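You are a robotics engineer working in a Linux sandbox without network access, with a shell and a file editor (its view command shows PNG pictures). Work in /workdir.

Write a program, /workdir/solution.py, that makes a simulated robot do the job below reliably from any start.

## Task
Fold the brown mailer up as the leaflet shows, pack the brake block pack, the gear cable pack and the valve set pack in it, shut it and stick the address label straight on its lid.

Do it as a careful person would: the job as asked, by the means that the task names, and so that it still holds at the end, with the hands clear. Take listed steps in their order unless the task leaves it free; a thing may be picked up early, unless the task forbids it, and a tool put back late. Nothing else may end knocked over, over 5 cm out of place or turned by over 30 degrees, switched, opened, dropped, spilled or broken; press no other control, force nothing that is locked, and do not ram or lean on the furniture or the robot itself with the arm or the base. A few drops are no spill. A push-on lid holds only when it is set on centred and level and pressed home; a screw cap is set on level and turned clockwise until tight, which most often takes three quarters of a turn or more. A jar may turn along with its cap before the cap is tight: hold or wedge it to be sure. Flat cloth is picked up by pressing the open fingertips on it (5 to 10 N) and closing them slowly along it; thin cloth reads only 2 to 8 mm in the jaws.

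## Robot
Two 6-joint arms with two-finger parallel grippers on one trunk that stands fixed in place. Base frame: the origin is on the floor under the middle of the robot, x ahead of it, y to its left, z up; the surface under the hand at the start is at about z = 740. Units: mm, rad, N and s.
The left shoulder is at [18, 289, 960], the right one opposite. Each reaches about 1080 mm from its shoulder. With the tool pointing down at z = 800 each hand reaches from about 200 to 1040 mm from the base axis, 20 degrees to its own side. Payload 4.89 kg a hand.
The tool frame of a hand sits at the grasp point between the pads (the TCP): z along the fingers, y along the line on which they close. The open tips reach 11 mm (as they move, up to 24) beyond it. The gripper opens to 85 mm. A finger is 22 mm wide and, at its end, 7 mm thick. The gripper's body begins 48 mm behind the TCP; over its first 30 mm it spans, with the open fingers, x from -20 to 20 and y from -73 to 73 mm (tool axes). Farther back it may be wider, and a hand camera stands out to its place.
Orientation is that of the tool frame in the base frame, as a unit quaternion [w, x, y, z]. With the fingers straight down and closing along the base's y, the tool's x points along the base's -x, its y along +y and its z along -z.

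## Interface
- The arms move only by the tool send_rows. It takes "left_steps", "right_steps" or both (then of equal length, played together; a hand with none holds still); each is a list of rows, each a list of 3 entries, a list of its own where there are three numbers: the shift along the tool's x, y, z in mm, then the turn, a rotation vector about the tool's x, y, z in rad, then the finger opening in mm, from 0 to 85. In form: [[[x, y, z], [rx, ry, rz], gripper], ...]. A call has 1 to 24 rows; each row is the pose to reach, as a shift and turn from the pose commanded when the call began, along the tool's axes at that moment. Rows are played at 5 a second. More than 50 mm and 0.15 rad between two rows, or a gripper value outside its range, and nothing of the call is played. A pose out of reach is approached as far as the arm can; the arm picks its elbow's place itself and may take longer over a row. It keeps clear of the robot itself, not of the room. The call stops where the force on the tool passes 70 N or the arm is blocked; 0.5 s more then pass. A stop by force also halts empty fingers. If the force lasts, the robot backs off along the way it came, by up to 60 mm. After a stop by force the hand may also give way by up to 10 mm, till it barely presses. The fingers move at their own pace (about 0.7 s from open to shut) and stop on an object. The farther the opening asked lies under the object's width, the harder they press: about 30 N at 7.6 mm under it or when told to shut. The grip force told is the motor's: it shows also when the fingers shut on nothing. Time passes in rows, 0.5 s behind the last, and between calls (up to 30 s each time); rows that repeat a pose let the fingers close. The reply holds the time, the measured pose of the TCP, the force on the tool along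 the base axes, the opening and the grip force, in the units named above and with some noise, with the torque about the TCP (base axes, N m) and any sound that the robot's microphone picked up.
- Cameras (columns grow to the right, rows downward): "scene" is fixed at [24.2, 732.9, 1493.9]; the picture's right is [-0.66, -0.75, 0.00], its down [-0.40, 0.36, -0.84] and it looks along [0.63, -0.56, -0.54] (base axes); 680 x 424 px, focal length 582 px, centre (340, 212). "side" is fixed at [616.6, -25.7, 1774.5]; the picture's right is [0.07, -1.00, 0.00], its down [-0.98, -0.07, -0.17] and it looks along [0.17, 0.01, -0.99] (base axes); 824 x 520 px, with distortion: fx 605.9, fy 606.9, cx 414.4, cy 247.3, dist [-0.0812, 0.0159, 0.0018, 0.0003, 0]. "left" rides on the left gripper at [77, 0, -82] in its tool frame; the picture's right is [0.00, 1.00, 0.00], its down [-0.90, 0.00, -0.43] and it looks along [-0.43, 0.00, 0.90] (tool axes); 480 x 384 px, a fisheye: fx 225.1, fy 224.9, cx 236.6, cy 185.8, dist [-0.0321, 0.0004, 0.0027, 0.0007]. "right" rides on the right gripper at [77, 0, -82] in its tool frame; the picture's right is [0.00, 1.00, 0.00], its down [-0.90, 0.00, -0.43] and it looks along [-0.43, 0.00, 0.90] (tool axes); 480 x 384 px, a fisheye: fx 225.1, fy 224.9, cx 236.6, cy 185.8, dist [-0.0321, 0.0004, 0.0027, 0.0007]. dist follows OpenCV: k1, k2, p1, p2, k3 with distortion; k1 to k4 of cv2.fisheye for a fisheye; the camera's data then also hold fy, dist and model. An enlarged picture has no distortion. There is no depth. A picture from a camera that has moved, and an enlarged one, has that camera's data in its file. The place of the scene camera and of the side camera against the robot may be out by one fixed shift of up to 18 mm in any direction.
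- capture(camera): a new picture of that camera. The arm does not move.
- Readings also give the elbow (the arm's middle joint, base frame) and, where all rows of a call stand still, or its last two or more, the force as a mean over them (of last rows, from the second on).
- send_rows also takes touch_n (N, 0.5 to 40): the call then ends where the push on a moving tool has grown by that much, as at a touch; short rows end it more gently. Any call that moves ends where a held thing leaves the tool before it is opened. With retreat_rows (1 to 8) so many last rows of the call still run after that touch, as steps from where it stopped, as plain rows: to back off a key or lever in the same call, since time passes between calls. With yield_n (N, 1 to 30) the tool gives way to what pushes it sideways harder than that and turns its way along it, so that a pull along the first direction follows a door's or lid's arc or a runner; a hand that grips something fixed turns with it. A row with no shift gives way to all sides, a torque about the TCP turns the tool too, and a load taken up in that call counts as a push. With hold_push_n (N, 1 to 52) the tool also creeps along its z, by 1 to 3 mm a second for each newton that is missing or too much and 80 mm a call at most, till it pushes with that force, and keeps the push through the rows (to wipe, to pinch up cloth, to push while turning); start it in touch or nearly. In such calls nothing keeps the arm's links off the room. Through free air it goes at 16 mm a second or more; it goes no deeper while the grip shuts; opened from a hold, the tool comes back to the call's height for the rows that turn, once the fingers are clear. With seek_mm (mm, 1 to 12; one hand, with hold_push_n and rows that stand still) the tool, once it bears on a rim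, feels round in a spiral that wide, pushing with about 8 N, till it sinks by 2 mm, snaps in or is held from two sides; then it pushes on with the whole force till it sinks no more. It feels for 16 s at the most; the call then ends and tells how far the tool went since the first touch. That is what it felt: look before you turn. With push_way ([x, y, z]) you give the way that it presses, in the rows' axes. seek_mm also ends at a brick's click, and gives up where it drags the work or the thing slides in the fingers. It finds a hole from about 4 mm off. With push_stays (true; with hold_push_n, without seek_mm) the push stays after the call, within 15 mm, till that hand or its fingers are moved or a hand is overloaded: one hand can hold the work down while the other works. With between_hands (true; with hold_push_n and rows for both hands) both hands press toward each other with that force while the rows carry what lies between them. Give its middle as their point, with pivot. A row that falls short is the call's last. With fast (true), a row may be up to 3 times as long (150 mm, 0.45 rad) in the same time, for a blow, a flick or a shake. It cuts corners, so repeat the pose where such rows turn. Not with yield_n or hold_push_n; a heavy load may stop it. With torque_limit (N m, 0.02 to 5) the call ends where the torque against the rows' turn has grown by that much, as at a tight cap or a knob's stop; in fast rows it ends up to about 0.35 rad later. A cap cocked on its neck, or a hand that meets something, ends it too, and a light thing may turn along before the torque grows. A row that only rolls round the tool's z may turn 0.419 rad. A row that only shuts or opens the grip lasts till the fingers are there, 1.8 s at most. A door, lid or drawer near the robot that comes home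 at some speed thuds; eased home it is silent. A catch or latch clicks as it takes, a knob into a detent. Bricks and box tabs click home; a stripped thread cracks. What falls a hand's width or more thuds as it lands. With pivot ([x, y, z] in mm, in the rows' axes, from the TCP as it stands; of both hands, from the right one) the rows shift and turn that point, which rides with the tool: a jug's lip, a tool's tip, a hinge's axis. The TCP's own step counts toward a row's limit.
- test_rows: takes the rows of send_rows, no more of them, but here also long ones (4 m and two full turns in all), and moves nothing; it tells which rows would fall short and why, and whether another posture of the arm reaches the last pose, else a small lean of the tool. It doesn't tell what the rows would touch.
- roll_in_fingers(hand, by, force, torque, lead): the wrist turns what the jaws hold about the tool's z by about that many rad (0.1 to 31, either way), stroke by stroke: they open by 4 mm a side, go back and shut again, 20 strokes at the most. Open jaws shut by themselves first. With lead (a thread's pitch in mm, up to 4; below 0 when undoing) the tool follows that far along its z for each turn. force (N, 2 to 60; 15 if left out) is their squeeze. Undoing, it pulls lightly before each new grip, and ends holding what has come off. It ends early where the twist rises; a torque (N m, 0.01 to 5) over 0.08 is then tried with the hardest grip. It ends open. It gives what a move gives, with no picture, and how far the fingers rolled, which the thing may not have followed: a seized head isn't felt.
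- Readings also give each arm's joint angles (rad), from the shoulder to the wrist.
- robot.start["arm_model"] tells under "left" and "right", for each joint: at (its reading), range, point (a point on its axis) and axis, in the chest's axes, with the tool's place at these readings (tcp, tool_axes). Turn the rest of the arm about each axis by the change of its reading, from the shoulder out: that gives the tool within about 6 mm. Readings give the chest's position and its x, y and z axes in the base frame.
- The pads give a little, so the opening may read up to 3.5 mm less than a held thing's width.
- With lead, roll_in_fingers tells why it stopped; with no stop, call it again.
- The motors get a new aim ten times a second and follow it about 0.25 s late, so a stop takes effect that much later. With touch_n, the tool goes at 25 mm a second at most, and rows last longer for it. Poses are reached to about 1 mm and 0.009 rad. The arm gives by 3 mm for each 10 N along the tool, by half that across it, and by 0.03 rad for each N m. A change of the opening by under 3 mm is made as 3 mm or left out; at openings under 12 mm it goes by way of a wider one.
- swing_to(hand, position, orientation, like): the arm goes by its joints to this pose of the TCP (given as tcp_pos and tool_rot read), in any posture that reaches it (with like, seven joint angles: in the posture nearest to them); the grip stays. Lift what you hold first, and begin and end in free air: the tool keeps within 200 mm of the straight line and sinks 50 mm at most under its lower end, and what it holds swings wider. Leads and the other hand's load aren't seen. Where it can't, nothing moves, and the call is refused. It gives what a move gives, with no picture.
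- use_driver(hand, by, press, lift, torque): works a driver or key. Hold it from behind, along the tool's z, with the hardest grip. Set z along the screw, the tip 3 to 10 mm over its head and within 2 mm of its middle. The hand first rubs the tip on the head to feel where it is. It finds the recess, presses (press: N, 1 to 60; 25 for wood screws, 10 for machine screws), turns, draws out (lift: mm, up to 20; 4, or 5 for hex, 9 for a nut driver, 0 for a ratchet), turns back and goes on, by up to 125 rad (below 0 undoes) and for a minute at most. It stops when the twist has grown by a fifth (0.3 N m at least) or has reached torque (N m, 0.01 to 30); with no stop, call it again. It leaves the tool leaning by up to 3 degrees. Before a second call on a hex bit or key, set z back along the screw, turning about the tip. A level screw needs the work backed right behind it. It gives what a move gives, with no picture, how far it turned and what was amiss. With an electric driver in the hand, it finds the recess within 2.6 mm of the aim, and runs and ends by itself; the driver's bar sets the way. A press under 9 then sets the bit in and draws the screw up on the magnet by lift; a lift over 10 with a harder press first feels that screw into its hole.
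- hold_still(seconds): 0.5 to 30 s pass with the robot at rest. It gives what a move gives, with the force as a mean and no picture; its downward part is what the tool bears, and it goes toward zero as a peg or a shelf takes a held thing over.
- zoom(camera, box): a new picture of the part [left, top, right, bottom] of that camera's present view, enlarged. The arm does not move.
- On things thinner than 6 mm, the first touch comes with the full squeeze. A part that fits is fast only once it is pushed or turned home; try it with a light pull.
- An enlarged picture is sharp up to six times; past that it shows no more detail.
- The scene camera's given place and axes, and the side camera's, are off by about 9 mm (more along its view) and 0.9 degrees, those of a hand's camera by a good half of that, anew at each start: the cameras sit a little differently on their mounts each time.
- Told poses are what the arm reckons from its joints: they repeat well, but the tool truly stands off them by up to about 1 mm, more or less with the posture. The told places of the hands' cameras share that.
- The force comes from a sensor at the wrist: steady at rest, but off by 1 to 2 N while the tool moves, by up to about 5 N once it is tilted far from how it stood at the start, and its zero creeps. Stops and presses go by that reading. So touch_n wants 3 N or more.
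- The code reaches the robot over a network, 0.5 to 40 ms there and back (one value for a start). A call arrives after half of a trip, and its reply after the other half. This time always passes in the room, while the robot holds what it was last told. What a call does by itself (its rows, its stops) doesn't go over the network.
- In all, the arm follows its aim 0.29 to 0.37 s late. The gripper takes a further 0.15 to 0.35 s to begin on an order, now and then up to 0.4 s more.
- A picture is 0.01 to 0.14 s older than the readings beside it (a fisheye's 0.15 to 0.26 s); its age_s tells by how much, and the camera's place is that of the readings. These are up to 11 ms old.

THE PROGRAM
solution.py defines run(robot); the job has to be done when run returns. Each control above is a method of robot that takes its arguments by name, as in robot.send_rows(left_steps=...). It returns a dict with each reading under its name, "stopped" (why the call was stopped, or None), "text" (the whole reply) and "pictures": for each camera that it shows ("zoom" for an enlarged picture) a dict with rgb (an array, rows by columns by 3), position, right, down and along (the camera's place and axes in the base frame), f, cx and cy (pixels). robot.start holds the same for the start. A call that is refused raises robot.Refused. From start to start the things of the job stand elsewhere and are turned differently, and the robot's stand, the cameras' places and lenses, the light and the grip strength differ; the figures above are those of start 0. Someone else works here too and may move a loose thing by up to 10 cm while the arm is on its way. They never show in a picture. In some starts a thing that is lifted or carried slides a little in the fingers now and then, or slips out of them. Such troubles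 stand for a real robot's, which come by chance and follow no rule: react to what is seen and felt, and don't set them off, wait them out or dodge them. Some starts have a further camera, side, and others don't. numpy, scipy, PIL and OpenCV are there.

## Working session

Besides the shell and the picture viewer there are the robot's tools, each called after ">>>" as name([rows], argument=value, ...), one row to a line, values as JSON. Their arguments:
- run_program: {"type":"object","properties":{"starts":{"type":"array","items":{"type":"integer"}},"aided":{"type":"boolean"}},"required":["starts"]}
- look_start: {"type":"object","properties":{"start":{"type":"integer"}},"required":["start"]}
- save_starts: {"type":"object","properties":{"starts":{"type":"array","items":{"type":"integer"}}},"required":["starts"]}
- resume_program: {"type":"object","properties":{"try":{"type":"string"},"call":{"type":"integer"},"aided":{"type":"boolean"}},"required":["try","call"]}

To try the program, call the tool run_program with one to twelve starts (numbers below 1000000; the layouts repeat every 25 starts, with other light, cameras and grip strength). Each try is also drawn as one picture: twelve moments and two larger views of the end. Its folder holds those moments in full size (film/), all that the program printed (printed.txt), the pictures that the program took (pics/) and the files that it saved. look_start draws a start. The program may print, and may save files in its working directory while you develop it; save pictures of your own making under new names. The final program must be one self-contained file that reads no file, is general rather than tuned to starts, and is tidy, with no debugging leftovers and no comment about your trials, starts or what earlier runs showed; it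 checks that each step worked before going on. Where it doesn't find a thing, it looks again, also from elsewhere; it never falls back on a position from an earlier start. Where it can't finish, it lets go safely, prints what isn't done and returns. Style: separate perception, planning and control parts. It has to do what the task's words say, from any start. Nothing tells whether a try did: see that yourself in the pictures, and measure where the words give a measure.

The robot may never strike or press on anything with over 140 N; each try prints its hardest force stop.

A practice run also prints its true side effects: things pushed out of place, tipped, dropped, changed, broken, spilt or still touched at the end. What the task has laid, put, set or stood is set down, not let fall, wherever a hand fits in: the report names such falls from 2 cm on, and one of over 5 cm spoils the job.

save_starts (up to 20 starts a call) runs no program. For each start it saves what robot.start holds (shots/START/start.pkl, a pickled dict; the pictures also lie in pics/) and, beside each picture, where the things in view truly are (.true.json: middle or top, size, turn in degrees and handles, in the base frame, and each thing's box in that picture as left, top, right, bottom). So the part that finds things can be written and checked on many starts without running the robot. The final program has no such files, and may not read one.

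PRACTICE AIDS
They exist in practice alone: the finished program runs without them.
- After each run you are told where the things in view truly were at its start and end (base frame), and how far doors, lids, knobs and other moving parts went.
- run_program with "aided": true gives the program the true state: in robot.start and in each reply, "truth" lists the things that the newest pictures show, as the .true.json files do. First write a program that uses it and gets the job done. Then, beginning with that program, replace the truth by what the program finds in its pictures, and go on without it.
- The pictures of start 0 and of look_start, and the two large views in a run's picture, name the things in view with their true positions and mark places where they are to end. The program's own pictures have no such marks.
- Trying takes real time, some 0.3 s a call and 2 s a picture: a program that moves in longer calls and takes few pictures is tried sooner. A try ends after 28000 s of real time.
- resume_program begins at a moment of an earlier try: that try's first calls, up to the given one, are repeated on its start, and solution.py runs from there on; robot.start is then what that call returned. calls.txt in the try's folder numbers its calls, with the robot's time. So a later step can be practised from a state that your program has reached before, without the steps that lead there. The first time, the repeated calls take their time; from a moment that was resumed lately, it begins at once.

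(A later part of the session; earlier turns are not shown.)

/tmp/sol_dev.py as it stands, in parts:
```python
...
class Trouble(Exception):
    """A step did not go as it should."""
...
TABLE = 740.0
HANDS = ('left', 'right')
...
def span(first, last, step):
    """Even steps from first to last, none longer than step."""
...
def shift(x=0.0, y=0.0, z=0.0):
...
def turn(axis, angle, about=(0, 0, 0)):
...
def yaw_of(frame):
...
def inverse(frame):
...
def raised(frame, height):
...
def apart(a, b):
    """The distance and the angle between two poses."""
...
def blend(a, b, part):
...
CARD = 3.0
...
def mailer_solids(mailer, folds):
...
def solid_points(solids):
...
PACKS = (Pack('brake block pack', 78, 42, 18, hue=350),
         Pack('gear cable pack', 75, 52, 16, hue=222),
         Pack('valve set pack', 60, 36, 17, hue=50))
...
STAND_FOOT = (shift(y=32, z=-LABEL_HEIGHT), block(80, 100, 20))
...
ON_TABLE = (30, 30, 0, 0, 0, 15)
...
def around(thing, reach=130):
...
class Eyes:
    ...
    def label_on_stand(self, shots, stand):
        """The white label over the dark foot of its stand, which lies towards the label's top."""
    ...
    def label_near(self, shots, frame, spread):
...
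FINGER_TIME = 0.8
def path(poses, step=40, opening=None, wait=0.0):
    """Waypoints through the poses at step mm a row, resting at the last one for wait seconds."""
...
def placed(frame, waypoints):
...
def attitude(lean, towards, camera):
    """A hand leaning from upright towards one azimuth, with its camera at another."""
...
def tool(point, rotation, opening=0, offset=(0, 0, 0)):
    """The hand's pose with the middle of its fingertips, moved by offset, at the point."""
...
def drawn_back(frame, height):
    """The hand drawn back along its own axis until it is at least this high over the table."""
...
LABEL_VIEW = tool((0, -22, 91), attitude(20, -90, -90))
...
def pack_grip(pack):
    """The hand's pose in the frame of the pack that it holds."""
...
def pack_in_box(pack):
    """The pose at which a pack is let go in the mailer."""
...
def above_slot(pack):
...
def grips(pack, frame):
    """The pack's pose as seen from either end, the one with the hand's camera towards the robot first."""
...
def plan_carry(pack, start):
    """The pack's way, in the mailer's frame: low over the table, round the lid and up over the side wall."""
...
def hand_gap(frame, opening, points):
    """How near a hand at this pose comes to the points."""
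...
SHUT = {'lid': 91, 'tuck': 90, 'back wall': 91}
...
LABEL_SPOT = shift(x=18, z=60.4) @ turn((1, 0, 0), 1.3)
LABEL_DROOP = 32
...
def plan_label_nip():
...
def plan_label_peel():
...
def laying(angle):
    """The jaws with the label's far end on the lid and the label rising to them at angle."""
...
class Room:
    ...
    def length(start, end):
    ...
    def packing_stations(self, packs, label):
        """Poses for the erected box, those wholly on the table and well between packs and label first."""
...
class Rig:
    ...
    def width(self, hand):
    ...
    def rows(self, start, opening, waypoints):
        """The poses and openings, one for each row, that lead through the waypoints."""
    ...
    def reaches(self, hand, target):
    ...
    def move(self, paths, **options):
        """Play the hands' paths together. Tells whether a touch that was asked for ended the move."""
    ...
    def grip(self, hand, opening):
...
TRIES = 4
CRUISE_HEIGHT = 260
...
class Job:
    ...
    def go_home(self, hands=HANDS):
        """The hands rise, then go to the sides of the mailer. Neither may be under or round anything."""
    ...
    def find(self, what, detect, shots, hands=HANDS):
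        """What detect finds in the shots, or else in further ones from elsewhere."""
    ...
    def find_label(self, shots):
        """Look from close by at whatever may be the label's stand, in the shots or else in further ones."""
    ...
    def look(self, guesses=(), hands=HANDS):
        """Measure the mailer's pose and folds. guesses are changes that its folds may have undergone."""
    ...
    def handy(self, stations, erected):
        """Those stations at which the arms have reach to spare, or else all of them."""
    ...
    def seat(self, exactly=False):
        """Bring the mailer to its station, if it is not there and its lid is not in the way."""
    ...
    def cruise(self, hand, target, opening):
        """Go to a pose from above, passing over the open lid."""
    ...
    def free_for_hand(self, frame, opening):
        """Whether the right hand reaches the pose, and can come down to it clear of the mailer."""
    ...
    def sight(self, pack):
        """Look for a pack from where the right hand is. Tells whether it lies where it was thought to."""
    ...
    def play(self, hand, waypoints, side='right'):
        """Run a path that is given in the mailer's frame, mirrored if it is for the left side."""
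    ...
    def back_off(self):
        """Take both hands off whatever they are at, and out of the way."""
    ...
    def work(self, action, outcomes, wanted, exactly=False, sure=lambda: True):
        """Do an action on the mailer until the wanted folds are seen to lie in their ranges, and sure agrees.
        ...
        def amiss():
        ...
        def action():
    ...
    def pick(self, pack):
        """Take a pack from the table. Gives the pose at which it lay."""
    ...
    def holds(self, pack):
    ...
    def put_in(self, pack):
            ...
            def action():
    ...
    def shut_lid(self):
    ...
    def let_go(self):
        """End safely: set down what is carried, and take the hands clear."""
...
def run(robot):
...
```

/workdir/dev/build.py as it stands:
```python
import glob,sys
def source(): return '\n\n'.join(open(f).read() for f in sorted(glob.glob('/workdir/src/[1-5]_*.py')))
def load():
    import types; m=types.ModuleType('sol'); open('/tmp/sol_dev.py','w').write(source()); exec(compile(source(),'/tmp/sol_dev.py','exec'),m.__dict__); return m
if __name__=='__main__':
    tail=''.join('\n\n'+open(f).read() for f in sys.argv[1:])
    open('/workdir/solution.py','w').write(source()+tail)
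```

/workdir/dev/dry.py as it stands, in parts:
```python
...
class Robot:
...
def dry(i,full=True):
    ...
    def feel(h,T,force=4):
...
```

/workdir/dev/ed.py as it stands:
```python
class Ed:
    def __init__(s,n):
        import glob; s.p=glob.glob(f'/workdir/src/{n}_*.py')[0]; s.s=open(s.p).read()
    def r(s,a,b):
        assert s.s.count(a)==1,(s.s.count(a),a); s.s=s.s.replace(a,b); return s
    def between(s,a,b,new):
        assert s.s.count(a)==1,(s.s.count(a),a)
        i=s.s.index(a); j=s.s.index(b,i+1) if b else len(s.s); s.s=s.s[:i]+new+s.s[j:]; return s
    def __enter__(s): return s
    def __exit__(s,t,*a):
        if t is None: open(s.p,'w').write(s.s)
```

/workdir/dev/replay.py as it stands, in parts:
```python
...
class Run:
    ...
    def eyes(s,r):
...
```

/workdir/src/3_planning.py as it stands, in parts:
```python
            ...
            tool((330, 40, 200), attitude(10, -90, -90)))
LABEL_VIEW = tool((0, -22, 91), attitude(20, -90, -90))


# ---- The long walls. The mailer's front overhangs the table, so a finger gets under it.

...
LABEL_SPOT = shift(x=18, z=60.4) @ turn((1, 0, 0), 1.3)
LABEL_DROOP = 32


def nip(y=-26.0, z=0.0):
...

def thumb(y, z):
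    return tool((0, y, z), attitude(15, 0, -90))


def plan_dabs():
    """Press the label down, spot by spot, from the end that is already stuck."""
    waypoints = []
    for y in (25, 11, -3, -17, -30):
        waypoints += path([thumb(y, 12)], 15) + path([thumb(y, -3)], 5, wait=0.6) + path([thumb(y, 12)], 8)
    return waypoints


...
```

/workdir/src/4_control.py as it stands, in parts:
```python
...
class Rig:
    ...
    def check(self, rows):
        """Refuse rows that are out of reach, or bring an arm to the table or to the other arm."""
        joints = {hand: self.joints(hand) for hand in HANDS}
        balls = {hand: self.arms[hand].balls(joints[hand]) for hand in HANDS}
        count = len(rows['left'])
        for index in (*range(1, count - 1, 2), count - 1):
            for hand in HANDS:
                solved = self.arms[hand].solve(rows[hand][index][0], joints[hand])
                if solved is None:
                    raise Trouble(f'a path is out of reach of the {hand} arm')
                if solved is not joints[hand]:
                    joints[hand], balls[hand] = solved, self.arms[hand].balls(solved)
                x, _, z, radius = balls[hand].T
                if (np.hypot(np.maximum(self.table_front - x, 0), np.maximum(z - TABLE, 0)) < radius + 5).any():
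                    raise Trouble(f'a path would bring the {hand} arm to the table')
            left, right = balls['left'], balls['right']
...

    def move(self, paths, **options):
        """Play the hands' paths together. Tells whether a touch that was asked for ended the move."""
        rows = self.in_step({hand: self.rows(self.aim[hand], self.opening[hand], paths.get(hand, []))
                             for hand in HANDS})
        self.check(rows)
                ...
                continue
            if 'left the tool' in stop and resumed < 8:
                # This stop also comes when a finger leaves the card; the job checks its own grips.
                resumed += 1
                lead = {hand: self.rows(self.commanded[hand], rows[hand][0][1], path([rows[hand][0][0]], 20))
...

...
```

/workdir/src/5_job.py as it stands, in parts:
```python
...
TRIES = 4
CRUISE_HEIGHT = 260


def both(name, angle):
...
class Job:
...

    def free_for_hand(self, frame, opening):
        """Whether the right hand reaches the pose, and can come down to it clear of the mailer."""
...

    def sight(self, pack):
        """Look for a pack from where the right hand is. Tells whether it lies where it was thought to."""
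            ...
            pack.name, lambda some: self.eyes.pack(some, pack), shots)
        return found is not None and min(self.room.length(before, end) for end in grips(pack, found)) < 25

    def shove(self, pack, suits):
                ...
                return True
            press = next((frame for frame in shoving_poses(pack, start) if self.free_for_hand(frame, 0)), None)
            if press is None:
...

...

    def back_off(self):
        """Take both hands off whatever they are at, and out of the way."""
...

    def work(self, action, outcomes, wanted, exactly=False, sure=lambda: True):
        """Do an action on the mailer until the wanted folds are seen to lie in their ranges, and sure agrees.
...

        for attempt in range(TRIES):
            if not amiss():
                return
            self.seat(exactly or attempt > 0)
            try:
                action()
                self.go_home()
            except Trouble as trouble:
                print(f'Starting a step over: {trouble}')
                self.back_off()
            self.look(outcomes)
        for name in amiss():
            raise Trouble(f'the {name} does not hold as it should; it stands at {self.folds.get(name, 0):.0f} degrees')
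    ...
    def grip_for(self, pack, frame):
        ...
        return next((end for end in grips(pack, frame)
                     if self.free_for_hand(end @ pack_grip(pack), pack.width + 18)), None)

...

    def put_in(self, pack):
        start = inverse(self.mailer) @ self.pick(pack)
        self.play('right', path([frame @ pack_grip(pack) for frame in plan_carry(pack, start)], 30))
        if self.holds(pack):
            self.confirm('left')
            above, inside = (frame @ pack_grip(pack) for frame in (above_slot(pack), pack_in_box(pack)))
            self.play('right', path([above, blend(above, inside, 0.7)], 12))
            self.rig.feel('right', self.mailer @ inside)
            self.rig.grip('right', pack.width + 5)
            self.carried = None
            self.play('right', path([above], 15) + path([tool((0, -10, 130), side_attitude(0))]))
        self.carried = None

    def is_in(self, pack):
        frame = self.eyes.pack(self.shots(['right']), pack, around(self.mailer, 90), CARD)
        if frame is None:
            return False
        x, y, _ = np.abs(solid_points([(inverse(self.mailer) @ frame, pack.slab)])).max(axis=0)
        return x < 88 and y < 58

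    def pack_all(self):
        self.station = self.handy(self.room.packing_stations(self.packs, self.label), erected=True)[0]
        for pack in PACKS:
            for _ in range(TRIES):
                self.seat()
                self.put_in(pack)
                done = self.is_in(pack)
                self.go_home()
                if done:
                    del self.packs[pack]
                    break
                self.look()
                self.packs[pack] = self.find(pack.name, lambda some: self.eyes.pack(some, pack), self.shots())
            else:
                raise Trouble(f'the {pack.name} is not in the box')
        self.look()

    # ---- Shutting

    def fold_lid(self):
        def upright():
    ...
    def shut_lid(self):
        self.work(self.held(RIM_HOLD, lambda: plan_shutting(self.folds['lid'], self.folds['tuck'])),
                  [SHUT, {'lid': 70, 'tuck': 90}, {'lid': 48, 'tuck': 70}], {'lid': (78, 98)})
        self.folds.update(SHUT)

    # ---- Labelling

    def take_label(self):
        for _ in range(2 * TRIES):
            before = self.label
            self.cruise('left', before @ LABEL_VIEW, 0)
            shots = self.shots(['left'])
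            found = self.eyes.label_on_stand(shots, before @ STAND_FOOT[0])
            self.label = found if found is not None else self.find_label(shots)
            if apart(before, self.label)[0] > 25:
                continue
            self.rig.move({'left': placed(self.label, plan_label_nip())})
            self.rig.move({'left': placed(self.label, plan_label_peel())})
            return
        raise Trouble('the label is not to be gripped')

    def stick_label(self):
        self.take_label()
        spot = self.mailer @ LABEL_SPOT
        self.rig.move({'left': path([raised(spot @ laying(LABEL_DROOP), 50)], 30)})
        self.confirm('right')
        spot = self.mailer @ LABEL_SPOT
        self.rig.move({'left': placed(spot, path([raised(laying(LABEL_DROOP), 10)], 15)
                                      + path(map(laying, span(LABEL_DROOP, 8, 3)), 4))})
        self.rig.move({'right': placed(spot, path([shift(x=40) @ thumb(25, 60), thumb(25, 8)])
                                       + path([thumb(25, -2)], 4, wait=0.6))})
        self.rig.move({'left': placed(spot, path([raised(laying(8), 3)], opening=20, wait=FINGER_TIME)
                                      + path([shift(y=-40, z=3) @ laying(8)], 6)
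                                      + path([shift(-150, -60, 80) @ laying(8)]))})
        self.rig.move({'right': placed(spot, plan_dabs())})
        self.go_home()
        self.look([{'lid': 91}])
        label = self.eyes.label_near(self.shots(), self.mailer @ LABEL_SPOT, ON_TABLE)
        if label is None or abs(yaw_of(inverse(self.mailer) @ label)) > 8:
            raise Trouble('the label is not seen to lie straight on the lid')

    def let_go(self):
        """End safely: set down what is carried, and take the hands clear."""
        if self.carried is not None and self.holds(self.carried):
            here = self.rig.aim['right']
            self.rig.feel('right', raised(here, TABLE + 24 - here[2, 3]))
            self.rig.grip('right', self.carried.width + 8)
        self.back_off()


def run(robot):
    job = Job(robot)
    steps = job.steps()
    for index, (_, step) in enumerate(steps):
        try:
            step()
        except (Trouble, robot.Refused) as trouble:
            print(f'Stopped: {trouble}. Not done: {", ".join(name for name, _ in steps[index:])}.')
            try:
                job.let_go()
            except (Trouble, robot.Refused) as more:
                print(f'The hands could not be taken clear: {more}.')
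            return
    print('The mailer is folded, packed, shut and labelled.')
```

View /workdir/pics/t.png

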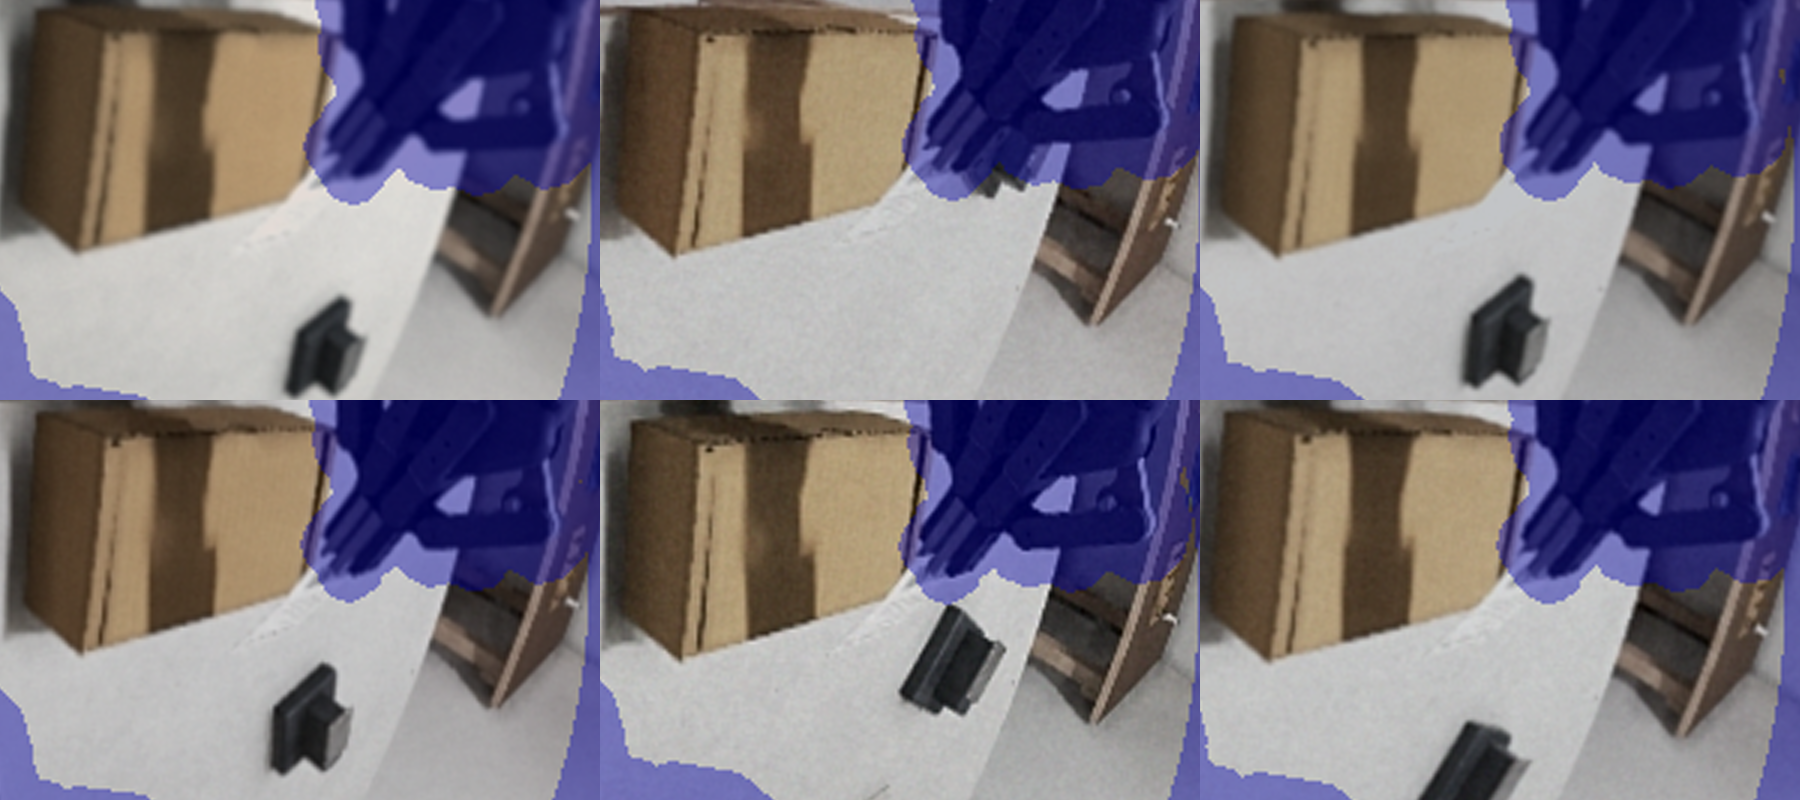

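```bash
cd /workdir; python3 - <<'E'
import sys; sys.path.insert(0,'dev')
from ed import Ed
with Ed(3) as e:
    e.r("""LABEL_VIEW = tool((0, -22, 91), attitude(20, -90, -90))
""","""LABEL_VIEW = tool((0, -22, 91), attitude(20, -90, -90))
BOX_VIEW = tool((0, -10, 130), attitude(8, -90, -90))
LID_VIEW = tool((55, 65, 175), attitude(10, 0, -15))
""")
    e.r("""LABEL_DROOP = 32
""","""LABEL_DROOP = 32
DROOPING = turn((1, 0, 0), -LABEL_DROOP, (0, 38, 0))
""")
    e.r("""def thumb(y, z):""","""def plan_laying():
    return path([laying(LABEL_DROOP)], 4) + path(map(laying, span(LABEL_DROOP, 8, 3)), 4)


def plan_label_release():
    return (path([raised(laying(8), 3)], opening=20, wait=FINGER_TIME) + path([shift(y=-40, z=3) @ laying(8)], 6)
            + path([shift(-150, -60, 80) @ laying(8)]))


def thumb(y, z):""")
    e.r("""def plan_dabs():""","""def plan_thumb():
    \"\"\"Hold the label's far end down on the lid.\"\"\"
    return path([shift(x=40) @ thumb(25, 60), thumb(25, 8)]) + path([thumb(25, -2)], 4, wait=0.6)


def plan_dabs():""")
with Ed(4) as e:
    e.r('''    def move(self, paths, **options):
        """Play the hands' paths together. Tells whether a touch that was asked for ended the move."""
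''','''    def move(self, paths, still_held=lambda: True, **options):
        """Play the hands' paths together. Tells whether a touch that was asked for ended the move."""
''')
    e.r('''            if 'left the tool' in stop and resumed < 8:
                # This stop also comes when a finger leaves the card; the job checks its own grips.
''','''            if 'left the tool' in stop and resumed < 8 and still_held():
                # This stop also comes when a finger merely leaves the card.
''')
with Ed(5) as e:
    e.between('    def free_for_hand(','    def sight(','''    def free_for_hand(self, pack, frame, opening):
        """Whether the right hand reaches a pose at the pack, and can come down to it clear of the other things."""
        card = solid_points(mailer_solids(self.mailer, self.folds))[::3]
        card = card[card[:, 2] > TABLE + 12]
        others = [solid_points([(place, other.slab)]) for other, place in self.packs.items() if other is not pack]
        way = [frame, *(drawn_back(raised(frame, 70), height) for height in span(100, CRUISE_HEIGHT, 40))]
        return (all(hand_gap(frame, opening, points) > -6 for points in others)
                and all(hand_gap(place, opening, card) > 8 for place in way)
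                and all(self.rig.reaches('right', place) for place in (way[0], way[1], way[-1])))

''')
    e.r("""        return found is not None and min(self.room.length(before, end) for end in grips(pack, found)) < 25
""","""        return found is not None and any(np.less(apart(before, end), (20, 12)).all() for end in grips(pack, found))
""")
    e.r("if self.free_for_hand(frame, 0)), None)","if self.free_for_hand(pack, frame, 0)), None)")
    e.r("if self.free_for_hand(end @ pack_grip(pack), pack.width + 18)), None)","if self.free_for_hand(pack, end @ pack_grip(pack), pack.width + 18)), None)")
    e.between('    def back_off(self):','    def work(','''    def let_go(self):
        """Set down what is carried, and take both hands off whatever they are at and out of the way."""
        if self.carried is not None and self.holds(self.carried):
            here = self.rig.aim['right']
            self.rig.feel('right', raised(here, TABLE + 24 - here[2, 3]))
            self.rig.grip('right', self.carried.width + 8)
        self.carried = None
        pinching = [hand for hand in HANDS if self.rig.opening[hand] == 0 and self.rig.width(hand) > 1]
        for hand in pinching:
            self.rig.grip(hand, self.rig.width(hand) + 25)
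        self.rig.move({hand: path([self.rig.aim[hand] @ shift(z=-70)], 15) for hand in HANDS
                       if self.rig.aim[hand][2, 3] < TABLE + 200 or hand in pinching})
        self.go_home()

    def attempt(self, action, *arguments):
        """Do an action, and take the hands clear however it went."""
        try:
            action(*arguments)
            self.go_home()
        except Trouble as trouble:
            print(f'Starting a step over: {trouble}')
            self.let_go()

''')
    e.r("""        for attempt in range(TRIES):
            if not amiss():
                return
            self.seat(exactly or attempt > 0)
            try:
                action()
                self.go_home()
            except Trouble as trouble:
                print(f'Starting a step over: {trouble}')
                self.back_off()
            self.look(outcomes)
""","""        for tries in range(TRIES):
            if not amiss():
                return
            self.seat(exactly or tries > 0)
            self.attempt(action)
            self.look(outcomes)
""")
    e.between('    def put_in(self, pack):','    # ---- Shutting','''    def put_in(self, pack):
        def carry(frames, step):
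            waypoints = path([self.mailer @ frame @ pack_grip(pack) for frame in frames], step)
            self.rig.move({'right': waypoints}, still_held=lambda: self.holds(pack))
            if not self.holds(pack):
                raise Trouble(f'the {pack.name} has slipped out')

        carry(plan_carry(pack, inverse(self.mailer) @ self.pick(pack)), 30)
        self.look(hands=['left'])
        above, inside = above_slot(pack), pack_in_box(pack)
        carry([above, blend(above, inside, 0.6)], 12)
        self.rig.feel('right', self.mailer @ inside @ pack_grip(pack))
        self.rig.grip('right', pack.width + 5)
        self.carried = None
        self.play('right', path([above @ pack_grip(pack)], 15))

    def is_in(self, pack):
        self.play('right', path([BOX_VIEW]))
        frame = self.eyes.pack(self.shots(['right']), pack, around(self.mailer, 90), CARD)
        self.go_home(['right'])
        if frame is None:
            return False
        x, y, _ = np.abs(solid_points([(inverse(self.mailer) @ frame, pack.slab)])).max(axis=0)
        return x < 88 and y < 58

    def pack_all(self):
        self.station = self.handy(self.room.packing_stations(self.packs, self.label), erected=True)[0]
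        for pack in PACKS:
            for _ in range(TRIES):
                self.seat()
                self.attempt(self.put_in, pack)
                self.look()
                if self.is_in(pack):
                    del self.packs[pack]
                    break
                self.packs[pack] = self.find(pack.name, lambda some: self.eyes.pack(some, pack), self.shots())
            else:
                raise Trouble(f'the {pack.name} is not in the box')

''')
    e.between('    # ---- Labelling','def run(robot)','''    # ---- Labelling

    def take_label(self):
        """Peel the label off its stand, once it is seen to lie still there."""
        for _ in range(TRIES):
            before = self.label
            self.cruise('left', before @ LABEL_VIEW, 0)
            shots = self.shots(['left'])
            found = self.eyes.label_on_stand(shots, before @ STAND_FOOT[0])
            self.label = found if found is not None else self.find_label(shots)
            if apart(before, self.label)[0] < 25:
                self.rig.move({'left': placed(self.label, plan_label_nip() + plan_label_peel())})
                return
        raise Trouble('the label does not stay where it is seen')

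    def present_label(self):
        """Bring the label over the lid. Gives its pose there, or None if it is not in the jaws."""
        self.rig.move({'left': path([raised(self.mailer @ LABEL_SPOT @ laying(LABEL_DROOP), 50)], 30)})
        self.look(hands=['right'])
        spot = raised(self.mailer @ LABEL_SPOT, 14)
        self.rig.move({'left': path([spot @ laying(LABEL_DROOP)], 15), 'right': path([self.mailer @ LID_VIEW])})
        return self.eyes.label_near(self.shots(['right']), spot @ DROOPING, (6, 6, 3, 5, 0, 8))

    def stick_label(self):
        for _ in range(TRIES):
            self.take_label()
            if self.present_label() is not None or True:
                break
            self.go_home()
        else:
            raise Trouble('the label is not to be gripped')
        spot = self.mailer @ LABEL_SPOT
        for hand, plan in (('left', plan_laying), ('right', plan_thumb), ('left', plan_label_release),
                           ('right', plan_dabs)):
            self.rig.move({hand: placed(spot, plan())})
        self.go_home()
        self.look(SHUTTING)
        self.shut_lid()
        label = self.eyes.label_near(self.shots(), self.mailer @ LABEL_SPOT, ON_TABLE)
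        if label is None or abs(yaw_of(inverse(self.mailer) @ label)) > 8:
            raise Trouble('the label is not seen to lie straight on the lid')


''')
    e.r("""                  [SHUT, {'lid': 70, 'tuck': 90}, {'lid': 48, 'tuck': 70}], {'lid': (78, 98)})""","""                  SHUTTING, {'lid': (78, 98)})""")
    e.r("""CRUISE_HEIGHT = 260
""","""CRUISE_HEIGHT = 260
SHUTTING = (SHUT, {'lid': 70, 'tuck': 90}, {'lid': 48, 'tuck': 70})
""")
E
grep -n "back_off\|max(map(len" src/*.py dev/*.py | head; cat dev/dry.py | head -70
```

```text
src/3_planning.py:445:    back_off = end @ shift(z=-50)
src/3_planning.py:451:            + path([back_off, shift(x=150, z=30) @ back_off]))
src/4_control.py:127:        count = max(map(len, rows.values()))
dev/good_083.py:1110:    back_off = end @ shift(z=-50)
dev/good_083.py:1116:            + path([back_off, shift(x=150, z=30) @ back_off]))
dev/good_083.py:1469:        count = max(map(len, rows.values()))
dev/good_083.py:1804:    def back_off(self):
dev/good_083.py:1830:                self.back_off()
dev/good_083.py:2046:        self.back_off()
dev/xp.py:37:        for i in range(max(map(len,P.values()))):
"""Kinematic dry run with scripted eyes: reach, hand-hand, hand-thing clearances."""
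import sys,json,time,pickle,inspect; sys.path.insert(0,'/workdir/dev')
import build,numpy as np,model; S=build.load()
from scipy.spatial import cKDTree
from scipy.spatial.transform import Rotation as Rot
L=json.load(open('/workdir/dev/layouts.json'))
class Robot:
    class Refused(Exception): pass
    def __init__(s,i):
        s.start=pickle.load(open(f'/workdir/shots/{i}/start.pkl','rb')); s.r=dict(s.start); s.r['text']='heard: click'
        s.arm={h:S.Arm(s.start,h) for h in S.HANDS}; s.q={h:np.array(s.start[h+'_joint angles'])[S.Arm.MOVING] for h in S.HANDS}
        s.T={h:S.Rig(s).measured(h) for h in S.HANDS}; s.w={h:85 for h in S.HANDS}; s.log=[]; s.calls=0; s.rows=0
    def hold_still(s,seconds): s.calls+=1; return s.r
    def send_rows(s,**k):
        s.calls+=1; T0=dict(s.T); n=len(k.get('left_steps') or k['right_steps']); s.rows+=n+2.5; assert n<=24
        tag='/'.join([f.function for f in inspect.stack(0)[3:] if f.filename.startswith('/tmp/sol') and f.function not in('run','play','action','<lambda>','work')][:2])
        for j in range(n):
            sp={}
            for h in S.HANDS:
                sp[h]=0
                if h+'_steps' in k:
                    p,r,w=k[h+'_steps'][j]; T=T0[h]@S.pose(p,Rot.from_rotvec(r).as_matrix()); d,a=S.apart(s.T[h],T); assert d<=50 and a<=8.59,(d,a,tag)
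                    s.T[h],s.w[h],sp[h]=T,w,d; q=s.arm[h].solve(T,s.q[h]); assert q is not None,tag; s.q[h]=q
            s.log.append([tag,dict(s.T),dict(s.w),sp,s.job.mailer,dict(s.job.folds),None,{p:f for p,f in s.job.packs.items() if p is not s.job.carried},dict(s.q)])
        s.r=dict(s.r)
        for h in S.HANDS:
            x,y,z,w=Rot.from_matrix(s.T[h][:3,:3]).as_quat(); s.r[h+'_tool_rot']=[w,x,y,z]; s.r[h+'_tcp_pos']=s.T[h][:3,3]
            s.r[h+'_joint angles']=np.insert(s.q[h],2,0); s.r[h+'_grip_width']=s.w[h]
        return s.r
def dry(i,full=True):
    l=L[str(i)]; e=min((590,640,690),key=lambda v:abs(v-l['edge'][1])); P=lambda v,z=740:S.planar(v[0],v[1],v[3],z)
    rb=Robot(i); job=rb.job=S.Job(rb); g=job.rig; lab=P(l['address label'],800); npic=[0]
    def who(): return [f.function for f in inspect.stack(0)[2:4]][0]
    def feel(h,T,force=4):
        w=who(); p=S.apply(T,(0,0,24))
        if w=='feel_edge':
            a=g.aim[h]
            if p[0]-a[0,3]>50: g.move({h:S.path([S.shift(x=e-11-a[0,3])@a],8)}); return True
            if p[0]>e-11: return True
        hit=w in('hold','shove'); g.move({h:S.path([S.raised(T,5*hit)],8)}); return hit
    ck=g.check
    def check(rows):
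        try: ck(rows)
        except S.Trouble as x:
            h='left' if 'left' in str(x) else 'right'; q=g.joints(h)
            for n,(T,w) in enumerate(rows[h]):
                q2=g.arms[h].solve(T,q)
                if q2 is None: break
                q=q2
            print('   ',x,[f.function for f in inspect.stack(0)[2:6]],n,len(rows[h]),S.apply(S.inverse(job.mailer)@T,(0,0,24)).round(),T[:3,3].round(),np.round(q,2).tolist()); raise
    g.check=check
    g.feel=feel; g.bear_down=lambda *a:None; job.holds=lambda p:True; job.is_in=lambda p:True
    g.width=lambda h:3 if who()=='slide' else g.opening[h]
    def shots(c=S.HANDS): npic[0]+=len(c); return []
    job.shots=shots; E=job.eyes; E.shot=lambda *a:None
    E.flat_mailer=lambda s:P(l['brown mailer']); E.calibrate=lambda s,m:m; E.label_on_stand=lambda s,a=None:lab; E.label_near=lambda s,f,*a:f
    E.pack=lambda s,p,*a:job.packs.get(p,P(l[p.name]))
    def mailer(s,near,G,loose):
        for r in rb.log:
            if r[6] is None and len(G)>1: r[6]=G[0]
        return near,G[0]
    E.mailer=mailer; t=time.time(); out=''
    for n,f in job.steps():
        try: f()
        except S.Trouble as x: out=f'FAILED {n}: {x}'; break
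    sh=sum(r[0].startswith('shove') for r in rb.log)
    print(i,out,'calls',rb.calls,'time',round(rb.rows*.2),'pics',npic[0],'shove rows',sh,'y',job.station[1,3].round() if job.station is not None else '',round(time.time()-t))
    W={}
    def note(k,v,lim):
        if v<lim: W[k]=min(W.get(k,99),round(float(v)))
```

```bash
cd /workdir; export OMP_NUM_THREADS=1; python3 - <<'E'
import sys; sys.path.insert(0,'dev')
from ed import Ed
with Ed(4) as e:
    e.r("""        count = len(rows['left'])
        for index in (*range(1, count - 1, 2), count - 1):
""","""        for index in range(len(rows['left']) - 1, -1, -2)[::-1]:
""")
s=open('dev/dry.py').read()
s=s.replace("E.label_on_stand=lambda s,a=None:lab;","E.label_on_stand=lambda s,a=None:lab; E.stands=lambda s:[lab@S.STAND_FOOT[0]];")
open('dev/dry.py','w').write(s)
E
sed -n 70,100p dev/dry.py; (python3 dev/dry.py 18 0 > /tmp/a.txt & python3 dev/dry.py 16 12 > /tmp/b.txt; wait); cut -c1-900 /tmp/a.txt /tmp/b.txt
```

```text
        if v<lim: W[k]=min(W.get(k,99),round(float(v)))
    arms=[model.Arm(rb.start,h) for h in S.HANDS]
    for n,(tag,T,w,sp,M,A,B,packs,q) in enumerate(rb.log):
        if max(sp.values())<.5 or M is None: continue
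        if np.linalg.norm(T['left'][:3,3]-T['right'][:3,3])<380 and n%2: note(tag+':arms',model.arms_gap(arms,[q[h] for h in S.HANDS],[w[h] for h in S.HANDS]),10)
        for h in S.HANDS:
            if sp[h]<.5: continue
            C,N=model.cloud(w[h]); C=S.apply(T[h],C[::3]); N=N[::3]
            if C[:,2].min()>965: continue
            def gap(solids,K=C):
                o=99
                for F,sl in solids:
                    Q=S.apply(S.inverse(F),K); dz=np.abs(Q[:,2]-sl.thickness/2)-sl.thickness/2
                    k=(dz<15)&(Q[:,:2]>sl.corners.min(0)-15).all(1)&(Q[:,:2]<sl.corners.max(0)+15).all(1)
                    if k.any(): o=min(o,np.hypot(np.maximum(sl.distance(Q[k]),0),np.maximum(dz[k],0)).min())
                return o
            k=(C[:,0]>e)&(N!='pad')&(N!='finger')
            if k.any(): note(f'{tag}:{h[0]}:table',C[k,2].min()-740,8)
            if 'label' not in tag: note(f'{tag}:{h[0]}:stand',gap([(lab@S.STAND_FOOT[0],S.STAND_FOOT[1]),(lab@S.shift(y=12,z=-60),S.block(50,100,60))]),12)
            near=sorted(packs,key=lambda p:S.apart(packs[p],T[h])[0])[1 if tag.split('/')[0] in('pick','shove','feel','grip') or 'pick' in tag or 'shove' in tag else 0:]
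            note(f'{tag}:{h[0]}:pack',gap([(packs[p],p.slab) for p in near]),6)
            if sp[h]>21 and 'drag' not in tag and (full or any(x in tag for x in('put_in','pick','shove','label','slide','feel_edge'))):
                v=max(gap(S.mailer_solids(M,F)) for F in(A,B or A))
                if v<4: note(f'{tag}:{h[0]}:mailer@{np.round(S.apply(S.inverse(M)@T[h],(0,0,24))).astype(int).tolist() if full else ""}',v,4)
    if W: print('   ',W)
if __name__=='__main__':
    for a in sys.argv[1:]: dry(int(a.rstrip('f')),a.endswith('f'))
18  calls 191 time 627 pics 76 shove rows 0 y 0.0 7
    {'close/attempt:arms': 9, 'stick_label:arms': 8}
0  calls 190 time 621 pics 76 shove rows 0 y 20.0 7
    {'close/attempt:arms': 9, 'stick_label:arms': 6}
16  calls 189 time 619 pics 76 shove rows 0 y 30.0 7
    {'close/attempt:arms': 9, 'stick_label:arms': 8}
12  calls 223 time 693 pics 92 shove rows 79 y 20.0 12
    {'close/attempt:arms': 9, 'stick_label:arms': 8}
```

```bash
cd /workdir; python3 dev/build.py dev/tail_shadow.py
```

```text
(no output)
```

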